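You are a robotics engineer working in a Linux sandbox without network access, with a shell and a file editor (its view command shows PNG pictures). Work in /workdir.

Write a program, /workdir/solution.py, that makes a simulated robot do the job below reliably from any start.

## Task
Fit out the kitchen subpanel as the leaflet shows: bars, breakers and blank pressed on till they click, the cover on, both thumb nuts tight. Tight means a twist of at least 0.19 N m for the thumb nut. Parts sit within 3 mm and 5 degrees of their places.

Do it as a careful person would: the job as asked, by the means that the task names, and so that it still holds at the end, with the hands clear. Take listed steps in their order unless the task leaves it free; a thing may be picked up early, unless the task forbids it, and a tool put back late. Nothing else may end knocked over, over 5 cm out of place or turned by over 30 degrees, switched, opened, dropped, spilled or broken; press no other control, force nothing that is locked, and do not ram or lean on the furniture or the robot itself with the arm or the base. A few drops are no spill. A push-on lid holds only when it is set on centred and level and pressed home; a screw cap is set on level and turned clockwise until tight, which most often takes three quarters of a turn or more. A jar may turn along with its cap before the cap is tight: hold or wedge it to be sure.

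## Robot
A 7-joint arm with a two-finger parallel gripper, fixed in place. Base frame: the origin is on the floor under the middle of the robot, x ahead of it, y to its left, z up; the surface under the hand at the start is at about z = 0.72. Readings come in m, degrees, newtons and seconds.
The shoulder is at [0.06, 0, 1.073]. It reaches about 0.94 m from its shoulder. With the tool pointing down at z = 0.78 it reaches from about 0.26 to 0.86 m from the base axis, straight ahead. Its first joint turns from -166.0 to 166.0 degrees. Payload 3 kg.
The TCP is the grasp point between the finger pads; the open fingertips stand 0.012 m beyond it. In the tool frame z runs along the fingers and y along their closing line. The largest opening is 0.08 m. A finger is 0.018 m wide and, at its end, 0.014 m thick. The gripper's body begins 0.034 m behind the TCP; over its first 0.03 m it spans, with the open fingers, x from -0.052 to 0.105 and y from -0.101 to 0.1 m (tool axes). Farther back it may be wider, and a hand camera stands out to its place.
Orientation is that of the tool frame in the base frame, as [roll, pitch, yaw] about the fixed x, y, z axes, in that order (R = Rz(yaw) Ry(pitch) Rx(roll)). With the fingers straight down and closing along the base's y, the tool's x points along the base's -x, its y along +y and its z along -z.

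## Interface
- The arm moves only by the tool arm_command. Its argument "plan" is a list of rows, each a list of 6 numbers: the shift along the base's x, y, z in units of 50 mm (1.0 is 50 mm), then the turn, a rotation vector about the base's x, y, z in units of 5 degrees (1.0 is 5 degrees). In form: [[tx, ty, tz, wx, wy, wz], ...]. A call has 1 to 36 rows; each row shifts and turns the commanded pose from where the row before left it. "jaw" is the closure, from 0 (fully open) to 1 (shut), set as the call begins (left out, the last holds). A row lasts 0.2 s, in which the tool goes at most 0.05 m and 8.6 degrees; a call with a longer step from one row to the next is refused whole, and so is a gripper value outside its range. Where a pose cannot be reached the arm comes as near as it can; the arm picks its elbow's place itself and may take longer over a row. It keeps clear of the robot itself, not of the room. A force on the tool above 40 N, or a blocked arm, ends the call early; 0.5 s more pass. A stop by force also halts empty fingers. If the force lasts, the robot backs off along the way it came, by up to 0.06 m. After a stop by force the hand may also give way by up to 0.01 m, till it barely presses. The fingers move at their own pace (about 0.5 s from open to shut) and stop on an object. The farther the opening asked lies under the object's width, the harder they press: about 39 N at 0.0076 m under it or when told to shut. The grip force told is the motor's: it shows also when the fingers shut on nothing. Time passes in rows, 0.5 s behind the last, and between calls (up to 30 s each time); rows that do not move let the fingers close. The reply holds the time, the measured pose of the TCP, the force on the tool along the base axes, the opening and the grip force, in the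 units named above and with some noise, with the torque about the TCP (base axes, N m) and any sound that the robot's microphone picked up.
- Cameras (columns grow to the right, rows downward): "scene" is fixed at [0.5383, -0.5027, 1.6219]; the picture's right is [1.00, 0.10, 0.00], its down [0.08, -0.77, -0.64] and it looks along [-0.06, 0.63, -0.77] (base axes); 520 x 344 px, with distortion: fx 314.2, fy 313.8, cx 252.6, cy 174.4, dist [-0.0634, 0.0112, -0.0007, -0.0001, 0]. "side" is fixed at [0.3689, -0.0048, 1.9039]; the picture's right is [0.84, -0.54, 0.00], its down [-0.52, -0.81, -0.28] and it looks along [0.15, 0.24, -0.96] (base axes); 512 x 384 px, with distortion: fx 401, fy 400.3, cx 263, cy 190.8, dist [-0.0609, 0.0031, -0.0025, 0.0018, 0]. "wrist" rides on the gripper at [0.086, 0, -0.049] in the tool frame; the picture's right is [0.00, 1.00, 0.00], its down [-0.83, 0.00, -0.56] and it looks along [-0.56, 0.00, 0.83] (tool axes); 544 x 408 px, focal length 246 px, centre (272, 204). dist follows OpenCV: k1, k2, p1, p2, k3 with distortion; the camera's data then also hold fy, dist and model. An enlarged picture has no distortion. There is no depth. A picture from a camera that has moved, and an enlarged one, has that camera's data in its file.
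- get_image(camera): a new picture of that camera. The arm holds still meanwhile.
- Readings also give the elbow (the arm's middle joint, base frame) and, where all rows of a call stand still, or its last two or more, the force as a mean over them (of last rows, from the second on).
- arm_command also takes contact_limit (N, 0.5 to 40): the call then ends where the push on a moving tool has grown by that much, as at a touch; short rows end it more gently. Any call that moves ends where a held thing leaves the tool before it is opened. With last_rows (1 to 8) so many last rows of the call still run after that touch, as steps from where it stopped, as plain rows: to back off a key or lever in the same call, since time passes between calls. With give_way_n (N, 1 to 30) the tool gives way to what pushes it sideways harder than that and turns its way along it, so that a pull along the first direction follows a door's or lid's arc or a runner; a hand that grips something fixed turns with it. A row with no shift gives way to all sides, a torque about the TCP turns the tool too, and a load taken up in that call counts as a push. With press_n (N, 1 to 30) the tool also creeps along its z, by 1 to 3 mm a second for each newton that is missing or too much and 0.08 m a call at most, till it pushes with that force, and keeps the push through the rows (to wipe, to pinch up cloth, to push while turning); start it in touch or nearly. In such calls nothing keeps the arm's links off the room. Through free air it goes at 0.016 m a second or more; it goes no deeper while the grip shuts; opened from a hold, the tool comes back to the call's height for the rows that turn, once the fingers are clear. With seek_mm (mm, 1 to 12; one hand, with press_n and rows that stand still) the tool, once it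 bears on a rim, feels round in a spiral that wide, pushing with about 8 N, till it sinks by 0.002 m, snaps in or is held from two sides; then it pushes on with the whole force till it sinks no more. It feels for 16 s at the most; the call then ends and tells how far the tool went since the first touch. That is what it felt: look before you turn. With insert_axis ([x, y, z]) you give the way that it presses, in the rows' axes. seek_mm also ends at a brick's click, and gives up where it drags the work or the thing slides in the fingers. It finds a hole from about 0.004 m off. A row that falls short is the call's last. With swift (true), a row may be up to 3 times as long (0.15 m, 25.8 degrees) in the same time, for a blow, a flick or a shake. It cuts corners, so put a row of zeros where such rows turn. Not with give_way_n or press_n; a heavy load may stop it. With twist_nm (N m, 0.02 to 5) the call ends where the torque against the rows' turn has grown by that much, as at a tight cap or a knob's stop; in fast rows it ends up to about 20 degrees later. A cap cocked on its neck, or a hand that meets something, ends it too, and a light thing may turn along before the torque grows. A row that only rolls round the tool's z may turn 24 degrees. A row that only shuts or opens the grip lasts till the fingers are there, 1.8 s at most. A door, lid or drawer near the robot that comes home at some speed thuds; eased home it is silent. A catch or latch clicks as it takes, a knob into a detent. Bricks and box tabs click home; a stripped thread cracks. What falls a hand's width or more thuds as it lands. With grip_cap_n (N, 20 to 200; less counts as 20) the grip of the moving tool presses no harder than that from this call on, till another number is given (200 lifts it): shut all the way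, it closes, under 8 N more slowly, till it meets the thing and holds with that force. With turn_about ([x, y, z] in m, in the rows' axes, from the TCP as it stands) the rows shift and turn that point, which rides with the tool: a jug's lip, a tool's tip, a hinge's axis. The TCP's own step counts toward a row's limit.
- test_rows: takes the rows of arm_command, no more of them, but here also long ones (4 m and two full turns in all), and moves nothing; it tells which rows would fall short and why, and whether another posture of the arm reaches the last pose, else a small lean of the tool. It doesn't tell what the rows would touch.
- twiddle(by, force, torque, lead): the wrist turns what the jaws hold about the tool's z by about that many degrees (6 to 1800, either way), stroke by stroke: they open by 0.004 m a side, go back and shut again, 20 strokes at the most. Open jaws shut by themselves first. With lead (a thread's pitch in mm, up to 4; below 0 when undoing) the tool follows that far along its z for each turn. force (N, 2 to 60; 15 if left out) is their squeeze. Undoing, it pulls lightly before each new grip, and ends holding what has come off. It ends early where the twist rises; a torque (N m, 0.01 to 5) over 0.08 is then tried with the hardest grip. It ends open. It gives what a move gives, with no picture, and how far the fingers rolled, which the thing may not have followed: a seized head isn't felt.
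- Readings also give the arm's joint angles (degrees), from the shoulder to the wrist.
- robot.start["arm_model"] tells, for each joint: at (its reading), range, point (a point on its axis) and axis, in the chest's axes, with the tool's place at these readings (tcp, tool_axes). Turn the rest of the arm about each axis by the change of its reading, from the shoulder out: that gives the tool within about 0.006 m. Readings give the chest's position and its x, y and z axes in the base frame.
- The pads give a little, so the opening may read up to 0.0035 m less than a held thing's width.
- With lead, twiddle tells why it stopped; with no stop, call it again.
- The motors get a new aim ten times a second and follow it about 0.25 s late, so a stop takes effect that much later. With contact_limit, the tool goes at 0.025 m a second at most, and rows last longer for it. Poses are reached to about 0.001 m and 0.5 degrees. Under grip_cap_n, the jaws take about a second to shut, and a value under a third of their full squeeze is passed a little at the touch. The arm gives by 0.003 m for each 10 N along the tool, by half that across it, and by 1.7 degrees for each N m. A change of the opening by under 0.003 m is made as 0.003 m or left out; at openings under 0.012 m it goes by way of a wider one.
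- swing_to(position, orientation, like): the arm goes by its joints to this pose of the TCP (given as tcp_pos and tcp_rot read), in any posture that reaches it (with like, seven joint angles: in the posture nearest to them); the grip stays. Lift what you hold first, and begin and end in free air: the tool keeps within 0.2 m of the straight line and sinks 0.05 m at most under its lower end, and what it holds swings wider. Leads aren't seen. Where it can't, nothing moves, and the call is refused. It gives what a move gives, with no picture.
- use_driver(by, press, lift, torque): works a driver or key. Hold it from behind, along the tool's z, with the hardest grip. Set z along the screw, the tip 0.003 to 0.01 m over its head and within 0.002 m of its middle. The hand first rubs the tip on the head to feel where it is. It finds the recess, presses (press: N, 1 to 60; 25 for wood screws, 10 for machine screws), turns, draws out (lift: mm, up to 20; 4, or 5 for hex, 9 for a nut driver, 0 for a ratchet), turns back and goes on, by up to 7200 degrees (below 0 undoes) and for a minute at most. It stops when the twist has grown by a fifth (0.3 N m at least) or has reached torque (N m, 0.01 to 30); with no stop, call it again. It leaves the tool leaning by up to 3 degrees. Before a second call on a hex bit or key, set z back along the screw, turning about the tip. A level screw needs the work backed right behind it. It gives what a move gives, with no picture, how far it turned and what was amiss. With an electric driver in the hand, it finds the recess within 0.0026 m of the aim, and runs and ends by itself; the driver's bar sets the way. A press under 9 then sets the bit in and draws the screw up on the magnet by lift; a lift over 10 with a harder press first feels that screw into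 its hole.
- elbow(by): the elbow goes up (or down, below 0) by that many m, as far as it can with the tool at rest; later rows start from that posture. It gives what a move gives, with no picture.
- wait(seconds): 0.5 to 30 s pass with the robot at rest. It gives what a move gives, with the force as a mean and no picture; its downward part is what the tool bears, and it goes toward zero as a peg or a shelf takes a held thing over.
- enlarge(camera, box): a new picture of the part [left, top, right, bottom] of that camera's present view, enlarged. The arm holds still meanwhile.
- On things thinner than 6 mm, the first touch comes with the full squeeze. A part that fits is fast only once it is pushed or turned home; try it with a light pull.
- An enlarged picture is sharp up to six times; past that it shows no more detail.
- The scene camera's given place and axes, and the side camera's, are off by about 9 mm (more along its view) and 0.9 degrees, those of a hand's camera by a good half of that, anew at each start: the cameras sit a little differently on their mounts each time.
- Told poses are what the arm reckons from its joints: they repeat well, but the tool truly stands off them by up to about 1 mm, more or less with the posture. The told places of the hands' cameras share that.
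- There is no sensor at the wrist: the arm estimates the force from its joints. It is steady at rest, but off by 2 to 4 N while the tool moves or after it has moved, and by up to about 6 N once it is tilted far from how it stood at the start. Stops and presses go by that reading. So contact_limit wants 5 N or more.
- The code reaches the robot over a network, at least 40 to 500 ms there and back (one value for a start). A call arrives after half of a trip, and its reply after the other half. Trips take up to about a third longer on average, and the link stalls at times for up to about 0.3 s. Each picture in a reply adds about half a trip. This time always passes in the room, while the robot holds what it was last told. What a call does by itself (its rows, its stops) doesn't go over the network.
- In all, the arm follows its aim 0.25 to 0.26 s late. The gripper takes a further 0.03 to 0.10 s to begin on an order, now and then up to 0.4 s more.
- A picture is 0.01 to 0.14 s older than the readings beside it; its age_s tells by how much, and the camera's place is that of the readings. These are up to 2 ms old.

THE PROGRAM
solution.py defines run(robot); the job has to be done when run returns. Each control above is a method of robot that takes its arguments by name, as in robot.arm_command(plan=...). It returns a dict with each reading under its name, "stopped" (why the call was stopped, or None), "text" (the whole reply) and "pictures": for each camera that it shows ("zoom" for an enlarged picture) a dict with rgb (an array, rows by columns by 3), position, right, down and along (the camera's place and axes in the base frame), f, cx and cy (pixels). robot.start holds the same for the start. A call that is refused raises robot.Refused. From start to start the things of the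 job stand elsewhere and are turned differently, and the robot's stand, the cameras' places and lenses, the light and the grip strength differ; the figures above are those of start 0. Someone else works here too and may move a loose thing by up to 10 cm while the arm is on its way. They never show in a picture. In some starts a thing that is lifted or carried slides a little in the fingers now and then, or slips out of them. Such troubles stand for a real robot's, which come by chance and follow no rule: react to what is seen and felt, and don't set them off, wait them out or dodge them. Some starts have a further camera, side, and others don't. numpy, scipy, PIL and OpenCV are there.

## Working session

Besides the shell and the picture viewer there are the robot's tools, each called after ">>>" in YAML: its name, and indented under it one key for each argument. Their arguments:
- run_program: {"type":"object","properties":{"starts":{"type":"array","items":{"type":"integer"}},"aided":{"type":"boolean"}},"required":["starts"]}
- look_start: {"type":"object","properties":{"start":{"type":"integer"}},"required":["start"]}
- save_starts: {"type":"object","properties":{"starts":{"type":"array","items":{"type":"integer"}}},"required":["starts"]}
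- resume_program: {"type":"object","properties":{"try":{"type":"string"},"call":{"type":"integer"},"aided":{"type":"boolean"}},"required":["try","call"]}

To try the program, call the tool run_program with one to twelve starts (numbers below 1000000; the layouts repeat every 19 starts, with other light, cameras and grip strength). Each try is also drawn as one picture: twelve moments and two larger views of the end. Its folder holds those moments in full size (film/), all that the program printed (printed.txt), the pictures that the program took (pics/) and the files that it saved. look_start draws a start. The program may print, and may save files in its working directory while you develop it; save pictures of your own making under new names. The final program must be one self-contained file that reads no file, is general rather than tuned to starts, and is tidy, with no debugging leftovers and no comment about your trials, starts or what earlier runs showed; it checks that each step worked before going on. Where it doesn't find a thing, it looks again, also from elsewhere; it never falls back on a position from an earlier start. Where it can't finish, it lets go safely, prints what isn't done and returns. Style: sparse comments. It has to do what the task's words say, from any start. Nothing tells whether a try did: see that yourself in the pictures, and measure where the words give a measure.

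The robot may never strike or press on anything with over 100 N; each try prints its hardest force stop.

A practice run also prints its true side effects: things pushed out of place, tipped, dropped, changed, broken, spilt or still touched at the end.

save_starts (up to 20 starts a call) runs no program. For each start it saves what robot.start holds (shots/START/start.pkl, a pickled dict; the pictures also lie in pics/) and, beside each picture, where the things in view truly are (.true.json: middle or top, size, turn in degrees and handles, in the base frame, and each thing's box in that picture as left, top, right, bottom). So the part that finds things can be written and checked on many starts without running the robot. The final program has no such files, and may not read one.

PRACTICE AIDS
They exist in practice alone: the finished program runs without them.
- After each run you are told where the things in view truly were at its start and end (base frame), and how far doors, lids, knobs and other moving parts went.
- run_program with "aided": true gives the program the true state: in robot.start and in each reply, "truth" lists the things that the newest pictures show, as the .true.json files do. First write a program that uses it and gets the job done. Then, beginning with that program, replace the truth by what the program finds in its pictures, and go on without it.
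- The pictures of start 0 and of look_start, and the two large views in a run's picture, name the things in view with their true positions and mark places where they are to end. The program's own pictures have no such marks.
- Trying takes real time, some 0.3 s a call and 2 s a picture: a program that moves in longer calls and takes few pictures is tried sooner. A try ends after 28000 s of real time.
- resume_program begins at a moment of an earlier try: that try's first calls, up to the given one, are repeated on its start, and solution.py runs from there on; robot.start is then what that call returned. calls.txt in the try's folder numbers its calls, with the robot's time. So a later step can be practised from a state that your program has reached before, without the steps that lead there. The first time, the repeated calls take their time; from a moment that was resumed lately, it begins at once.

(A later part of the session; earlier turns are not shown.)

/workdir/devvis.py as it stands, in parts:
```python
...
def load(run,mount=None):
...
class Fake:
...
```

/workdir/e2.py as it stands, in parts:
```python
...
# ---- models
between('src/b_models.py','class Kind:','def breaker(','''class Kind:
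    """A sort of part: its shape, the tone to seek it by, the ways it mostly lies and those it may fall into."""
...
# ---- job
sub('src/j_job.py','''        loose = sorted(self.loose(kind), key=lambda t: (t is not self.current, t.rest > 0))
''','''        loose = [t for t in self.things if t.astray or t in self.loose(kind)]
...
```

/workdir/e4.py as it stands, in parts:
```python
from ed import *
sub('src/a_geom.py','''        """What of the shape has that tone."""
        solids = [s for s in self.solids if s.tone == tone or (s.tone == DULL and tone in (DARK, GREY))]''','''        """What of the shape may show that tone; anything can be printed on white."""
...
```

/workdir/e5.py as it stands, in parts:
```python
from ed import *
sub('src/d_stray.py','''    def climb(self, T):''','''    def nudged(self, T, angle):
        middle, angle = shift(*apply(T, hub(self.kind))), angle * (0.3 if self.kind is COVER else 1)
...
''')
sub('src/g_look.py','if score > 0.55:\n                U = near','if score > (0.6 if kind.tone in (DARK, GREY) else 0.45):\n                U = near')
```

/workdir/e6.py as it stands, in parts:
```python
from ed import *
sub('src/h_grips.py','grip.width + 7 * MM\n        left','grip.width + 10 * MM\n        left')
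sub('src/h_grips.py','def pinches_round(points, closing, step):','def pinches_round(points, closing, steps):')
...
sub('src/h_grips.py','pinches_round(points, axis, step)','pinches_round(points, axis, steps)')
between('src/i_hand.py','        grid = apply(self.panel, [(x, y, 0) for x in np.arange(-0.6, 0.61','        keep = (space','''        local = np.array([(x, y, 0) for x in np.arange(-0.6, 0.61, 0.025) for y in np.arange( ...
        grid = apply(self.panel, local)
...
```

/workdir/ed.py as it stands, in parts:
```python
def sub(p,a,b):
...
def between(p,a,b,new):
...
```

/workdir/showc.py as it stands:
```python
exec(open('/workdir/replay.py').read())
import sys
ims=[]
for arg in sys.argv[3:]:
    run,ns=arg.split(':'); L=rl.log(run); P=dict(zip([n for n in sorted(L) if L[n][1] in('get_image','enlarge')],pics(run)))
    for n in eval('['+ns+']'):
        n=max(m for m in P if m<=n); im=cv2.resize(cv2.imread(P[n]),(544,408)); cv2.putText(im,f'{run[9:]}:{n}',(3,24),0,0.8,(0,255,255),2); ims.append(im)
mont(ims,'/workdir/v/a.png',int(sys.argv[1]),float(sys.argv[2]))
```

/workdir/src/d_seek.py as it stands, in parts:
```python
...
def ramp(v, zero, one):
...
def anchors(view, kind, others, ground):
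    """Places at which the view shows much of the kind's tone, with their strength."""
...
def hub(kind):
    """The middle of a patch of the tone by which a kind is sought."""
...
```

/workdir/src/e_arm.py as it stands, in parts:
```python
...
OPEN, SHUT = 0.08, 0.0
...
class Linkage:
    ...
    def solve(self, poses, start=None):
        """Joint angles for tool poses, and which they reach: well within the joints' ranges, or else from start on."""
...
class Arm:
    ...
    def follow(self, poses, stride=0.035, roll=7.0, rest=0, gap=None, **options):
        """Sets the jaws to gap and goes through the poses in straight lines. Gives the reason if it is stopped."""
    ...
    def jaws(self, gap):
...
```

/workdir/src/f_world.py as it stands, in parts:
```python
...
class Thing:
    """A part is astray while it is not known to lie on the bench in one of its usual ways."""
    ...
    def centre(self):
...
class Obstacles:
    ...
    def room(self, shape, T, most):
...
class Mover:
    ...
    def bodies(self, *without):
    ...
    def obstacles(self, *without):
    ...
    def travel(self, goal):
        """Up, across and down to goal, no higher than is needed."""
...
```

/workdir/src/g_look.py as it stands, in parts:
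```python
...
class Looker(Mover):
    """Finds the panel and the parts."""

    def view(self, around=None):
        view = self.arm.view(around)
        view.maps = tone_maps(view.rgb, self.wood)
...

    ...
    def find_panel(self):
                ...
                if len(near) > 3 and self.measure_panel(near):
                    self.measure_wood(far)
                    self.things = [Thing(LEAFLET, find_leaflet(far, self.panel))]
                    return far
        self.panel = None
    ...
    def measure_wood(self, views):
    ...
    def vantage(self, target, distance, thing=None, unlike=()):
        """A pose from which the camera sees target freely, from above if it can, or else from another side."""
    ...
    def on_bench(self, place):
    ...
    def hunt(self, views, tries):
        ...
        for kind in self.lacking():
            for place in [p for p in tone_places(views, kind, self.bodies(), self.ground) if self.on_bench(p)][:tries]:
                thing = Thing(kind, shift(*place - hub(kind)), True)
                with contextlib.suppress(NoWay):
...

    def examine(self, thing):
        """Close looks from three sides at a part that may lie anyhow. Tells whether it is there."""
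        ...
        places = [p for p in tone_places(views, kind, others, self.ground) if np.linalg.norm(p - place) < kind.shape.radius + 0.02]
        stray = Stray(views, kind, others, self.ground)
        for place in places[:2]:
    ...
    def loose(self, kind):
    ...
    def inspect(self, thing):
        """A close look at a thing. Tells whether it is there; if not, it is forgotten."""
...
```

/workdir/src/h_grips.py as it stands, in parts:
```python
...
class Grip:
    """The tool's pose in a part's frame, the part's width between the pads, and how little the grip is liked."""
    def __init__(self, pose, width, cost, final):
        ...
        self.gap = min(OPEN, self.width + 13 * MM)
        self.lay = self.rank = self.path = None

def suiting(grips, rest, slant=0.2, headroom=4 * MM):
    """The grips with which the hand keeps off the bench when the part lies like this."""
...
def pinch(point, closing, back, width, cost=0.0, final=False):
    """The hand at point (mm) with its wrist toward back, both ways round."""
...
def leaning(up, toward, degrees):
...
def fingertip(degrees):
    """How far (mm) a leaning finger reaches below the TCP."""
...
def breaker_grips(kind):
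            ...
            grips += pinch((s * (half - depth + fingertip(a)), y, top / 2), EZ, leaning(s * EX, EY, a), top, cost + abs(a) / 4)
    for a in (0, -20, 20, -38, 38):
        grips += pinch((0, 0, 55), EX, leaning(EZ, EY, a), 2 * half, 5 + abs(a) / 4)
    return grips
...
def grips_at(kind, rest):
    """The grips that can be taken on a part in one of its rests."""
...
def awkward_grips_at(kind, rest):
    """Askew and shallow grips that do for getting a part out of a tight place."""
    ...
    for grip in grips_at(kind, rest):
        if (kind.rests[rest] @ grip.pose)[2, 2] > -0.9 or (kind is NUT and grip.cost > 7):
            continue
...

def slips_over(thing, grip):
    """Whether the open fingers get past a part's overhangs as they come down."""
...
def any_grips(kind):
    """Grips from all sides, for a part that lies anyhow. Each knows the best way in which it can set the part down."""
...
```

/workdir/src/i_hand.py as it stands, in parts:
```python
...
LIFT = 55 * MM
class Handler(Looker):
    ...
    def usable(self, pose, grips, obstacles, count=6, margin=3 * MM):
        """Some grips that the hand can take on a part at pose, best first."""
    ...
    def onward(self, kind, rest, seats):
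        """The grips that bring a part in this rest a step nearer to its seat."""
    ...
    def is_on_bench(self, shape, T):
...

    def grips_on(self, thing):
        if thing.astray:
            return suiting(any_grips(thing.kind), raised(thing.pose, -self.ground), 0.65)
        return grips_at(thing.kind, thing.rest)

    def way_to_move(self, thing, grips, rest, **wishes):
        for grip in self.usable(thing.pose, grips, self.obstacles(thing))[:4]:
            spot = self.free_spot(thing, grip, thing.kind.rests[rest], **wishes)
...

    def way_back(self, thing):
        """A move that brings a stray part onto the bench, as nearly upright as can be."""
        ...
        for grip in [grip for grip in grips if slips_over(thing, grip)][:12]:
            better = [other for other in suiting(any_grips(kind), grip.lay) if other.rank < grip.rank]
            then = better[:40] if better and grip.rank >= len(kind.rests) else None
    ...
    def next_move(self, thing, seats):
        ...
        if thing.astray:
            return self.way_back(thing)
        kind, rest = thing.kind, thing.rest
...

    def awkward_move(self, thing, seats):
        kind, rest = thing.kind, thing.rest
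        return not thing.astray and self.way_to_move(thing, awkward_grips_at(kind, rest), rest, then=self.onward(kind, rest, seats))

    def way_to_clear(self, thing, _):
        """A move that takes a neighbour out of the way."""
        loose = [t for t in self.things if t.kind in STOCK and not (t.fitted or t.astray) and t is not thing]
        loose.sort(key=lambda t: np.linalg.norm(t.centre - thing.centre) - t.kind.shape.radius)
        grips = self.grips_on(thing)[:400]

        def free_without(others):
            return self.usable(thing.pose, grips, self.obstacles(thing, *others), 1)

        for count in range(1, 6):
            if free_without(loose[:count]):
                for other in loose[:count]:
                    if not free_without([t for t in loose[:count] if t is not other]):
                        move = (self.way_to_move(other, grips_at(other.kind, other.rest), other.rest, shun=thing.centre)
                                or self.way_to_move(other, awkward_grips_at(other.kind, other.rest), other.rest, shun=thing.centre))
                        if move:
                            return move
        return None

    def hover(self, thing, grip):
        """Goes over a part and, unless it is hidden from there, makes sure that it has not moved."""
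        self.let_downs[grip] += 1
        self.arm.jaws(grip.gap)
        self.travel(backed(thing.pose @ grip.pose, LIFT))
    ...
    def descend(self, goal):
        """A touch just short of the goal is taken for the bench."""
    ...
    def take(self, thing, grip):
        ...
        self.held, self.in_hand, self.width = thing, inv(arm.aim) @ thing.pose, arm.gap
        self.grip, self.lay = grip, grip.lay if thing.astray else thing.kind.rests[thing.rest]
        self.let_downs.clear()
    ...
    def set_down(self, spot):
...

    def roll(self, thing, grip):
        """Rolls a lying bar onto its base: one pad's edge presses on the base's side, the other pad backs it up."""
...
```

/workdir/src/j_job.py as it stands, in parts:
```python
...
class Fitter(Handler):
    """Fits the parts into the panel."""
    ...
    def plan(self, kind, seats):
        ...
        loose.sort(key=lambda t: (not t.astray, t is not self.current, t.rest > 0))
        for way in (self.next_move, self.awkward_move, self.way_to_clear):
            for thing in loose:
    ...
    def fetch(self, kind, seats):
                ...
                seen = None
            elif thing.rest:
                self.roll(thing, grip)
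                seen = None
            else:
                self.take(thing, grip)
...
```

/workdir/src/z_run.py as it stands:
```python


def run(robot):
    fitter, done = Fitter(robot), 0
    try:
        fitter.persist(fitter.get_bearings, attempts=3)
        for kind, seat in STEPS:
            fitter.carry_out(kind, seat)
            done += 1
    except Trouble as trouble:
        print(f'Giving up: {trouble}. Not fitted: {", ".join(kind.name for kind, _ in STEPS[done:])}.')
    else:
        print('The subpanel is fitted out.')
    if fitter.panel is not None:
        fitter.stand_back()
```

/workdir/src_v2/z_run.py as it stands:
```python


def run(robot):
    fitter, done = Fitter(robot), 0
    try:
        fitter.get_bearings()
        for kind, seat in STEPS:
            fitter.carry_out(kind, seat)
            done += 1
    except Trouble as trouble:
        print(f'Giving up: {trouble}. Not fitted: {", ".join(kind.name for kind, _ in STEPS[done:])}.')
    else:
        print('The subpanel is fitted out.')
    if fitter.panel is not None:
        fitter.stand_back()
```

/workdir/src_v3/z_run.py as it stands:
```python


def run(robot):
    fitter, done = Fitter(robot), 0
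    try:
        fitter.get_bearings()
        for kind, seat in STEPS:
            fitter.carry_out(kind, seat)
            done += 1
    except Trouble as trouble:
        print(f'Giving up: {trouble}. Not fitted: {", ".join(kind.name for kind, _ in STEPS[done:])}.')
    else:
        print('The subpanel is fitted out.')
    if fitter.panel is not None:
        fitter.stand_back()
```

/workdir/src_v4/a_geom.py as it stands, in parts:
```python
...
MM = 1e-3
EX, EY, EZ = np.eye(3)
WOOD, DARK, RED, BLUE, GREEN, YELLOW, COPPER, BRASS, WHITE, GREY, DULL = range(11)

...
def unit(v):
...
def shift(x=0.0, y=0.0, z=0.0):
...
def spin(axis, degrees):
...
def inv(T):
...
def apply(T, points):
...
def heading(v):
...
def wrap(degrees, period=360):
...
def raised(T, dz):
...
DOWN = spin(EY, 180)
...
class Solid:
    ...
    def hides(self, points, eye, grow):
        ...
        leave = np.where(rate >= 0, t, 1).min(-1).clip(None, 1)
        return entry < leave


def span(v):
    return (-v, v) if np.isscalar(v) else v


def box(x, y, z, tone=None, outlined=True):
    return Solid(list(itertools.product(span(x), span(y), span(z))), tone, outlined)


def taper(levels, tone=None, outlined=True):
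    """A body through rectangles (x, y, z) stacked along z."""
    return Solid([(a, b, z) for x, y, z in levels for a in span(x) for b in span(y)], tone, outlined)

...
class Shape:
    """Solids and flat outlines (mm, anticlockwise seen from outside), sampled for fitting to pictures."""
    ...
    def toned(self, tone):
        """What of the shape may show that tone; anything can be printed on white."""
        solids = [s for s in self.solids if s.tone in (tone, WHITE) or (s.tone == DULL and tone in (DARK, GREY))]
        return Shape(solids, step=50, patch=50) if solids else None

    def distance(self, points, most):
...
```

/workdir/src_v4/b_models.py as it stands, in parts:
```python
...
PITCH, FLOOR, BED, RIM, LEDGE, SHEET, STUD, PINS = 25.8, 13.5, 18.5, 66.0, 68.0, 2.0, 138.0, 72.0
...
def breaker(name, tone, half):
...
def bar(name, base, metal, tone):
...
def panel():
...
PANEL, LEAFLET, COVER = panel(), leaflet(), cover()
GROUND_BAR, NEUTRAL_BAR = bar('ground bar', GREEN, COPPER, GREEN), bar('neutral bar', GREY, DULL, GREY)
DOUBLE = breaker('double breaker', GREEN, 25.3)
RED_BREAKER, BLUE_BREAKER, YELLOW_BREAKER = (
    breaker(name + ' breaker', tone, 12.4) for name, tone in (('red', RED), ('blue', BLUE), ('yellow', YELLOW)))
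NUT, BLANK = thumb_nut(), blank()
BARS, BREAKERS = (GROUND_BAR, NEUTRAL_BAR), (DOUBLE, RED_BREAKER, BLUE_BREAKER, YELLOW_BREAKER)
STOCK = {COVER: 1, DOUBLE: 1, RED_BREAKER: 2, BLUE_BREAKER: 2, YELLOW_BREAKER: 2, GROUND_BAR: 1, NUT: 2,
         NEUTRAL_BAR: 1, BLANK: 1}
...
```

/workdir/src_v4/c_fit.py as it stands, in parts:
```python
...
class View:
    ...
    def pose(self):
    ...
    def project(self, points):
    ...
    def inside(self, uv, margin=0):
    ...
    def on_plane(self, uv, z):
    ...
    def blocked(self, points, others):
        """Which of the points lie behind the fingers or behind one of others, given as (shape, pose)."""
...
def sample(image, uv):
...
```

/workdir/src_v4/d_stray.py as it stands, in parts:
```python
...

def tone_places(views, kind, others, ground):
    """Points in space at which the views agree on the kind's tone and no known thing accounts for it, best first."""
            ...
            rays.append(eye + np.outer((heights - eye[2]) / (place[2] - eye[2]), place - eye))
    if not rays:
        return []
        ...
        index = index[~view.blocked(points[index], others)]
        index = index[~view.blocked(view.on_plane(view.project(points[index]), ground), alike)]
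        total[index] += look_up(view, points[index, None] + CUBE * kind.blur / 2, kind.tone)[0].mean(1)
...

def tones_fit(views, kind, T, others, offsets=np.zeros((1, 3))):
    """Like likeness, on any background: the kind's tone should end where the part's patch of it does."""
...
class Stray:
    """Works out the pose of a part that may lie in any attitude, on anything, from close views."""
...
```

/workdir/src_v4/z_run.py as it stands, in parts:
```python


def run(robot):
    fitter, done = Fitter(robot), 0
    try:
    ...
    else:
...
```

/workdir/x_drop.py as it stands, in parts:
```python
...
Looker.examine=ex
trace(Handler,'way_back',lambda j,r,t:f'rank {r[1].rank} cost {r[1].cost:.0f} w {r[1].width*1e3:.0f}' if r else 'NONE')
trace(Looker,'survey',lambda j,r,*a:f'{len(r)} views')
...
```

```bash
cd /workdir && cat > t_c3.py <<'E'
exec(open('/workdir/t_ex.py').read().split("if __name__")[0])
def ckworld(run,tag,s):
    L=pickle.load(open(f'runs/{run}/ck_{tag}.pkl','rb')); j=Fitter(Fake(s)); j.panel=L['panel']; j.things=[]
    for n,T,f in L['things']: j.things.append(Thing(KINDS[n],T)); j.things[-1].fitted=f
    return j
def wh(j,x): return f"{x.kind.name[:3]}{(apply(inv(j.panel),x.centre)[:2]*1e3).round().astype(int)}r{x.rest}"
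if __name__=='__main__':
    j=ckworld('032_start13',6,13); t=j.loose(YELLOW_BREAKER)[0]; ob=j.obstacles(t)
    print([wh(j,x) for x in j.things if not x.fitted], heading((inv(j.panel)@t.pose)[:,1]), np.linalg.norm(t.centre[:2]))
    for nm,G in (('grips',grips_at(t.kind,t.rest)),('awk',awkward_grips_at(t.kind,t.rest)),('any',suiting(any_grips(t.kind),raised(t.pose,-j.ground),.65))):
        print(nm,len(G),'reach',j.linkage.solve([t.pose@g.pose for g in G])[1].sum(),'usable',len(j.usable(t.pose,G,ob,50)),len(j.usable(t.pose,G,ob,50,MM)),'bare',len(j.usable(t.pose,G,j.obstacles(*j.things),50)))
    for x in j.things:
        if x.kind in STOCK and not x.fitted and x is not t and np.linalg.norm(x.centre-t.centre)<.2:
            o=j.obstacles(x); print(wh(j,x),[len(j.usable(x.pose,G,o,50)) for G in (grips_at(x.kind,x.rest),awkward_grips_at(x.kind,x.rest))],'frees',[len(j.usable(t.pose,G,j.obstacles(t,x),50)) for G in (grips_at(t.kind,t.rest),awkward_grips_at(t.kind,t.rest))])
E
python3 t_c3.py; python3 showc.py 2 0.9 032_start13:350,374
```

```text
['lea[-66 358]r0', 'cov[377  46]r0', 'blu[-224 -143]r2', 'yel[-106 -159]r2', 'thu[-202  -56]r0', 'thu[ -16 -165]r0', 'bla[-549   16]r0'] -7.101532920468196 0.363953930862369
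grips 72 reach 63 usable 0 0 bare 0
awk 1834 reach 1344 usable 0 5 bare 0
any 291 reach 225 usable 2 4 bare 2
blu[-224 -143]r2 [27, 50] frees [0, 0]
thu[-202  -56]r0 [7, 15] frees [0, 0]
thu[ -16 -165]r0 [1, 16] frees [0, 0]
```

View /workdir/v/a.png

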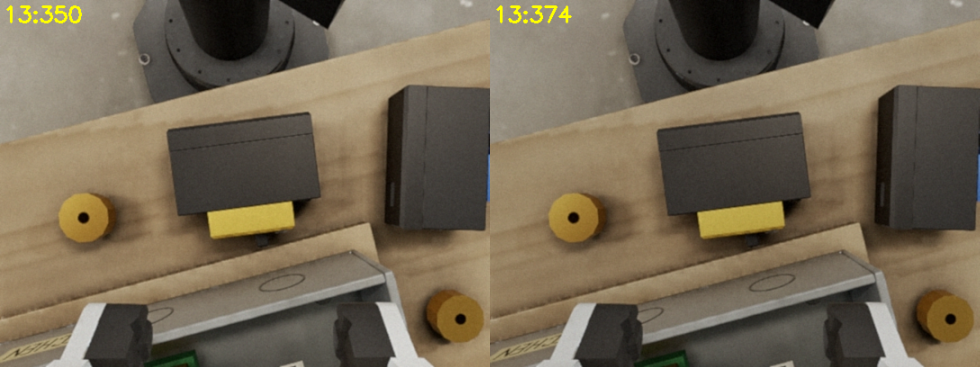

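```bash
cd /workdir && rm -rf src_v4 && cp -r src src_v4 && sed -n 1,19p src/c_fit.py && python3 - <<'E'
from ed import *
# tones and first hits
sub('src/a_geom.py','WHITE, GREY, DULL = range(11)','WHITE, GREY, DULL, CHANGED = range(12)')
sub('src/a_geom.py','''        return entry < leave

''','''        return entry < leave

    def range_along(self, eye, rays, grow):
        """How far rays from eye go before they meet the body."""
        rate = rays @ self.planes[:, :3].T
        t = (grow - self.planes[:, :3] @ eye - self.planes[:, 3]) / np.where(abs(rate) < 1e-12, 1e-12, rate)
        entry, leave = np.where(rate < 0, t, 0).max(-1), np.where(rate >= 0, t, np.inf).min(-1)
        return np.where(entry < leave, entry, np.inf)

    def may_show(self, tone):
        """Anything can be printed on white."""
        return self.tone in (tone, WHITE) or (self.tone in (DULL, None) and tone in (DARK, GREY))

''')
sub('src/a_geom.py','''        """What of the shape may show that tone; anything can be printed on white."""
        solids = [s for s in self.solids if s.tone in (tone, WHITE) or (s.tone == DULL and tone in (DARK, GREY))]
        return Shape(solids, step=50, patch=50) if solids else None
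''','''        return Shape([s for s in self.solids if s.may_show(tone)], step=50, patch=50)
''')
sub('src/b_models.py','''DOUBLE = breaker(''','''CHANGED_BAR = bar('neutral bar, as it shows in the grey box', CHANGED, CHANGED, CHANGED)
DOUBLE = breaker(''')
sub('src/b_models.py','BARS, BREAKERS = (GROUND_BAR, NEUTRAL_BAR), (','BARS, BREAKERS = (GROUND_BAR, NEUTRAL_BAR, CHANGED_BAR), (')
between('src/d_stray.py','def tone_places(','    if not rays:','''def accounted(view, points, others, tone):
    """Where the view would show the tone anyway, because the first known surface on the ray has it."""
    eye = view.pose[:3, 3]
    rays, ranges = unit(points - eye), np.full((2, len(points)), np.inf)
    for shape, T in others:
        near = np.flatnonzero(np.linalg.norm(np.cross(rays, apply(T, shape.centre) - eye), axis=1) < shape.radius + 2 * MM)
        for solid in shape.solids if len(near) else ():
            alike = int(solid.may_show(tone))
            found = solid.range_along(apply(inv(T), eye), rays[near] @ T[:3, :3], 1.5 * MM * alike)
            ranges[alike, near] = np.minimum(ranges[alike, near], found)
    return ranges[1] < ranges[0]


def tone_places(views, kind, others, ground):
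    """Points in space at which the views agree on the kind's tone and no known thing accounts for it, best first."""
    heights, rays = ground + np.arange(0.002, 0.13, 0.002), []
    for view in views:
        eye = view.pose[:3, 3]
        places = np.reshape([place for _, _, place in sorted(anchors(view, kind, [], ground), key=lambda a: -a[0])], (-1, 3))
        for place in places[~accounted(view, places, others, kind.tone)][:10]:
            rays.append(eye + np.outer((heights - eye[2]) / (place[2] - eye[2]), place - eye))
''')
sub('src/d_stray.py','index = index[~view.blocked(view.on_plane(view.project(points[index]), ground), alike)]','index = index[~accounted(view, points[index], others, kind.tone)]')
sub('src/d_stray.py','''def tones_fit(''','''def mark_changes(view, earlier, level):
    """Gives a view the tone of what is colourless and differs from an earlier view from the same place."""
    pixels = np.mgrid[:view.size[0], :view.size[1]].T
    uv = earlier.project(view.on_plane(pixels.reshape(-1, 2), level)).reshape(pixels.shape)
    now, before = view.smooth.astype(np.float32), sample(earlier.smooth, uv)
    change = np.linalg.norm(now - before * np.median(now / before), axis=2) / 2048
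    change = cv2.GaussianBlur(change.clip(0, 2.5), (0, 0), 1.0) * earlier.inside(uv, 2)
    view.maps = np.dstack([view.maps, (ramp(change, 0.6, 1.4) * view.maps[..., DULL]).astype(np.uint8)])


def tones_fit(''')
# looking
sub('src/g_look.py','''                    self.measure_wood(far)
''','''                    self.measure_wood(far)
                    self.empty_panel = near
''')
sub('src/g_look.py','''    """Finds the panel and the parts."""
''','''    """Finds the panel and the parts."""

    empty_panel = ()
''')
between('src/g_look.py','    def examine(self, thing):','        stray = Stray(','''    def over_panel(self, place):
        return (abs(apply(inv(self.panel), place)) < PANEL.shape.hi)[:2].all()

    def changes_in_panel(self):
        """Takes the views of the empty panel again and marks what has changed."""
        views = []
        self.arm.jaws(OPEN)
        for earlier in self.empty_panel:
            with contextlib.suppress(NoWay):
                self.travel(earlier.tool)
                views.append(self.view(apply(self.panel, PANEL.shape.corners)))
                mark_changes(views[-1], earlier, self.ground + FLOOR * MM)
        return views

    def examine(self, thing):
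        """Close looks from several sides at a part that may lie anyhow. Tells whether it is there."""
        kind, others, views = thing.kind, self.bodies(thing), []
        place = apply(thing.pose, hub(kind))
        if kind is NEUTRAL_BAR and self.over_panel(place):
            kind, views = CHANGED_BAR, self.changes_in_panel()
            places = [p for p in tone_places(views, kind, others, self.ground) if self.over_panel(p)]
        else:
            around = place + box(1, 1, 0.5).corners / MM * (kind.shape.radius + 0.025)
            for _ in range(3):
                self.travel(self.vantage(place, 0.34 if kind is COVER else 0.19, thing, views))
                views.append(self.view(around))
            places = [p for p in tone_places(views, kind, others, self.ground)
                      if np.linalg.norm(p - place) < kind.shape.radius + 0.02]
''')
sub('src/g_look.py','''            for place in [p for p in tone_places(views, kind, self.bodies(), self.ground) if self.on_bench(p)][:tries]:
''','''            places = [p for p in tone_places(views, kind, self.bodies(), self.ground) if self.on_bench(p)][:tries]
            for place in [self.panel[:3, 3]] * (kind is NEUTRAL_BAR and kind in self.dropped) + places:
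''')
# grips
sub('src/h_grips.py','''    for a in (0, -20, 20, -38, 38):
        grips += pinch((0, 0, 55)''','''        for a, z in itertools.product((0, -16, 16), (22, 11)):
            grips += pinch((s * (half - 17 + fingertip(a)), 0, z), EY, leaning(s * EX, EZ, a), 75.6, 40 + abs(a) / 4 - z / 4)
    for a in (0, -20, 20, -38, 38):
        grips += pinch((0, 0, 55)''')
sub('src/h_grips.py','''        if (kind.rests[rest] @ grip.pose)[2, 2] > -0.9 or (kind is NUT and grip.cost > 7):''','''        if (kind.rests[rest] @ grip.pose)[2, 2] > -0.9 or (kind is NUT and grip.cost > 7) or grip.gap == OPEN:''')
sub('src/h_grips.py','''def slips_over(thing, grip):''','''def rolled(grip, degrees):
    """A grip with the hand rolled aside; the part comes straight as the fingers close."""
    other = Grip(grip.pose @ shift(z=-abs(degrees) / 6 * MM) @ spin(EX, degrees), grip.width / MM, grip.cost + abs(degrees), False)
    other.rank, other.lay = grip.rank, grip.lay
    return other


def shoves(thing, panel):
    """Strokes of the shut fingers that push a part along the level, each a grip with its path."""
    kind, cloud = thing.kind, apply(thing.pose, thing.kind.shape.cloud)
    length = thing.pose[:3, np.argmax(kind.shape.hi - kind.shape.lo)]
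    yaws = [heading(v) + quarter for v in (length, panel[:, 0]) for quarter in range(0, 360, 90)]
    heights = cloud[:, 2].min() + 3 * MM, min(cloud[:, 2].min() + 20 * MM, cloud[:, 2].max() - 6 * MM)
    for way, yaw, tilt, z, aside in itertools.product(yaws[:4], yaws, (0, -18, 18), heights, (0, -0.3, 0.3)):
        ahead, across = apply(spin(EZ, way), [EX, EY])
        middle = thing.centre + aside * np.ptp(cloud @ across) * across
        T = shift(*middle[:2], z + (fingertip(tilt) * MM)) @ spin(EZ, yaw) @ spin(EY, tilt) @ DOWN
        behind = (cloud - middle)[abs((cloud - middle) @ across) < 0.02] @ ahead
        tip = (apply(T, box(10, 16, (-8, 12)).corners) - middle) @ ahead
        T = shift(*ahead * (behind.min() - tip.max() - 2 * MM)) @ T
        for distance in (0.03, 0.055):
            shove = Grip(inv(thing.pose) @ T, 0, 30 * abs(aside) + abs(tilt) / 6 + abs(wrap(way - yaw, 180)) / 10, False)
            shove.gap, shove.push = SHUT, ahead * distance
            yield shove


def slips_over(thing, grip):''')
sub('src/h_grips.py','each a grip with its path."""','each told as a grip."""')
sub('src/h_grips.py','self.lay = self.rank = self.path = None','self.lay = self.rank = self.path = self.push = None')
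# handling
between('src/i_hand.py','    def grips_on(self, thing):','    def way_to_move','''    def grips_on(self, thing):
        return self.any_grips_on(thing) if thing.astray else grips_at(thing.kind, thing.rest)

    def any_grips_on(self, thing):
        return suiting(any_grips(thing.kind), raised(thing.pose, -self.ground), 0.65)

''')
between('src/i_hand.py','    def way_back(self, thing):','            better =','''    def way_back(self, thing, grips):
        """A move that brings a part onto the open bench, as nearly upright as can be."""
        kind = thing.kind
        grips = self.usable(thing.pose, grips, self.obstacles(thing), 24, 2 * MM)
        for grip in [grip for grip in grips if slips_over(thing, grip)][:12]:
''')
sub('src/i_hand.py','return self.way_back(thing)','return self.way_back(thing, self.any_grips_on(thing))')
between('src/i_hand.py','    def awkward_move(self','    def way_to_clear','''    def awkward_move(self, thing, seats):
        kind, rest = thing.kind, thing.rest
        move = not thing.astray and self.way_to_move(thing, awkward_grips_at(kind, rest), rest, then=self.onward(kind, rest, seats))
        if move:
            return move
        grips = self.any_grips_on(thing)
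        steep = [grip for grip in grips if (thing.pose @ grip.pose)[2, 2] < -0.85]
        steep = [rolled(grip, angle) for grip in steep[::len(steep) // 250 + 1] for angle in (-7, 7, -13, 13)]
        return self.way_back(thing, steep + ([] if thing.astray else grips))

    def way_to_push(self, thing, _):
        """A shove that takes a part to where it can be gripped, or else away from the panel's wall."""
        shape, obstacles, grips = thing.kind.bulk, self.obstacles(thing), self.grips_on(thing)[:200]
        tight = min(obstacles.room(shape, thing.pose, 2 * MM), 2 * MM) - MM
        every, worths = list(shoves(thing, self.panel)), {}
        for push in {tuple(shove.push) for shove in every}:
            poses = [shift(*np.multiply(push, share)) @ thing.pose for share in (0.3, 0.65, 1)]
            if self.is_on_bench(shape, poses[-1]) and all(obstacles.room(shape, T, 2 * MM) >= tight for T in poses):
                off_wall = abs((abs(apply(inv(self.panel) @ poses[-1], shape.centre)) - PANEL.shape.hi)[:2].max())
                worths[push] = off_wall + bool(self.usable(poses[-1], grips, obstacles, 1, 5 * MM))
        for push in sorted(worths, key=worths.get, reverse=True):
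            for shove in self.usable(thing.pose, [shove for shove in every if tuple(shove.push) == push], obstacles, 12, 1.5 * MM):
                if self.usable(shift(*push) @ thing.pose, [shove], obstacles, 1, 1.5 * MM):
                    return thing, shove, None
        return None

''')
sub('src/i_hand.py','grip.lay if thing.astray else thing.kind.rests[thing.rest]','thing.kind.rests[thing.rest] if grip.lay is None else grip.lay')
sub('src/i_hand.py','''    def roll(self, thing, grip):''','''    def shove(self, thing, grip):
        arm, start = self.arm, thing.pose @ grip.pose
        self.hover(thing, grip)
        self.descend(start)
        arm.follow([shift(*grip.push) @ start], stride=0.005, contact_limit=12)
        thing.pose, thing.confirmed = shift(*(arm.tool - start)[:2, 3]) @ thing.pose, False
        arm.follow([shift(*-3 * MM * unit(grip.push)) @ arm.aim, raised(arm.aim, LIFT)], stride=0.015)

    def roll(self, thing, grip):''')
sub('src/j_job.py','(self.next_move, self.awkward_move, self.way_to_clear):','(self.next_move, self.awkward_move, self.way_to_clear, self.way_to_push):')
between('src/j_job.py','            if thing.astray:\n                thing.confirmed = False','            elif thing.rest:','''            if thing is not seen and not thing.astray:
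                seen = thing if self.inspect(thing) else None
                continue
            seen, thing.confirmed = None, False
            if grip.push is not None:
                self.shove(thing, grip)
            elif spot is not None:
                self.take(thing, grip)
                self.set_down(spot)
''')
sub('src/j_job.py','''                self.roll(thing, grip)
                seen = None
''','''                self.roll(thing, grip)
''')
sub('x_drop.py',"trace(Handler,'way_back',lambda j,r,t:","trace(Handler,'shove',lambda j,r,t,g:f'{g.push}')\ntrace(Handler,'way_back',lambda j,r,t,g:")
E
sed -n '/def fetch/,/would not stand/p' src/j_job.py; python3 t_c3.py | head -4; python3 t_near.py
```

```text
# ---------------------------------------------------------------- pictures

class View:
    """A picture of the wrist camera. The mount's correction is shared by all views."""

    def __init__(self, picture, tool, gap, mount):
        self.rgb = np.asarray(picture['rgb'], np.uint8)
        self.smooth = cv2.GaussianBlur(np.sqrt(self.rgb + np.float32(8)) * 2048, (0, 0), 0.8).astype(np.uint16)
        self.f, self.middle = picture['f'], np.array([picture['cx'], picture['cy']]) - 0.5
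        axes = np.c_[picture['right'], picture['down'], picture['along']]
        self.told = frame(Rotation.from_matrix(axes).as_matrix(), picture['position'])
        self.tool, self.gap, self.mount = tool, gap, mount
        self.size = np.array(self.rgb.shape[1::-1])
        self.maps = None

    @property
    def pose(self):
    def fetch(self, kind, seats):
        """Takes a part upright, regripping it as needed. Gives the seat that it can be brought to."""
        seen = None
        for _ in range(24):
            thing, grip, spot = self.plan(kind, seats)
            self.current = thing
            if thing is not seen and not thing.astray:
                seen = thing if self.inspect(thing) else None
                continue
            seen, thing.confirmed = None, False
            if grip.push is not None:
                self.shove(thing, grip)
            elif spot is not None:
                self.take(thing, grip)
                self.set_down(spot)
            elif thing.rest:
                self.roll(thing, grip)
            else:
                self.take(thing, grip)
                return inv(self.panel) @ self.at_seat(kind, [grip], seats)[grip]
        raise Trouble(f'the {kind.name} would not stand up')
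['lea[-66 358]r0', 'cov[377  46]r0', 'blu[-224 -143]r2', 'yel[-106 -159]r2', 'thu[-202  -56]r0', 'thu[ -16 -165]r0', 'bla[-549   16]r0'] -7.101532920468196 0.363953930862369
grips 84 reach 71 usable 0 1 bare 0
awk 1834 reach 1344 usable 0 5 bare 0
any 291 reach 225 usable 2 4 bare 2
ground bar 1 fail 1 [-43 174]d15 23
ground bar 0 fail 0  14
red breaker 1 fail 0  4
red breaker 0 fail 0  1
double breaker 1 fail 0  4
thumb nut 0 fail 0  4
blank 0 fail 0  5
```

```bash
cd /workdir; ls; wc -l src/*.py; cat build.sh
```

```text
__pycache__
a.txt
b.txt
build.sh
cal0.pkl
devlib.py
devvis.py
dims.py
dims2.py
e1.py
e2.py
e3.py
e4.py
e5.py
e6.py
ed.py
exp1.py
exp2.py
exp3.py
exp4.py
lay
mont.py
pics
replay.py
rl.py
runs
shots
show.py
showc.py
showe.py
showp.py
showv.py
solution.py
src
src_v1
src_v2
src_v3
src_v4
start0
t1.py
t_any.py
t_b2.py
t_bar.py
t_blank.py
t_c2.py
t_c3.py
t_col.py
t_cov.py
t_cov2.py
t_ex.py
t_in.py
t_lea.py
t_lea2.py
t_lea3.py
t_lea4.py
t_m.py
t_near.py
t_neu.py
t_nut.py
t_par.py
t_plan.py
t_route.py
t_seat.py
t_seek.py
t_slip.py
t_stock.py
t_stud.py
t_way.py
t_why.py
t_x.py
tri.py
tri2.py
v
x_all.py
x_bar.py
x_cov.py
x_cov2.py
x_drop.py
x_e1.py
x_end.py
x_ins.py
x_lib.py
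x_nut.py
x_survey.py
x_trace.py
   228 src/a_geom.py
   109 src/b_models.py
   166 src/c_fit.py
   222 src/d_seek.py
   156 src/d_stray.py
   172 src/e_arm.py
   155 src/f_world.py
   294 src/g_look.py
   213 src/h_grips.py
   285 src/i_hand.py
   305 src/j_job.py
    15 src/z_run.py
  2320 total
#!/bin/bash
# usage: build.sh [tail.py]  -> solution.py
cd /workdir; cat src/[a-y]_*.py ${1:-src/z_run.py} ${@:2} > solution.py; python3 -m py_compile solution.py && wc -l solution.py
```

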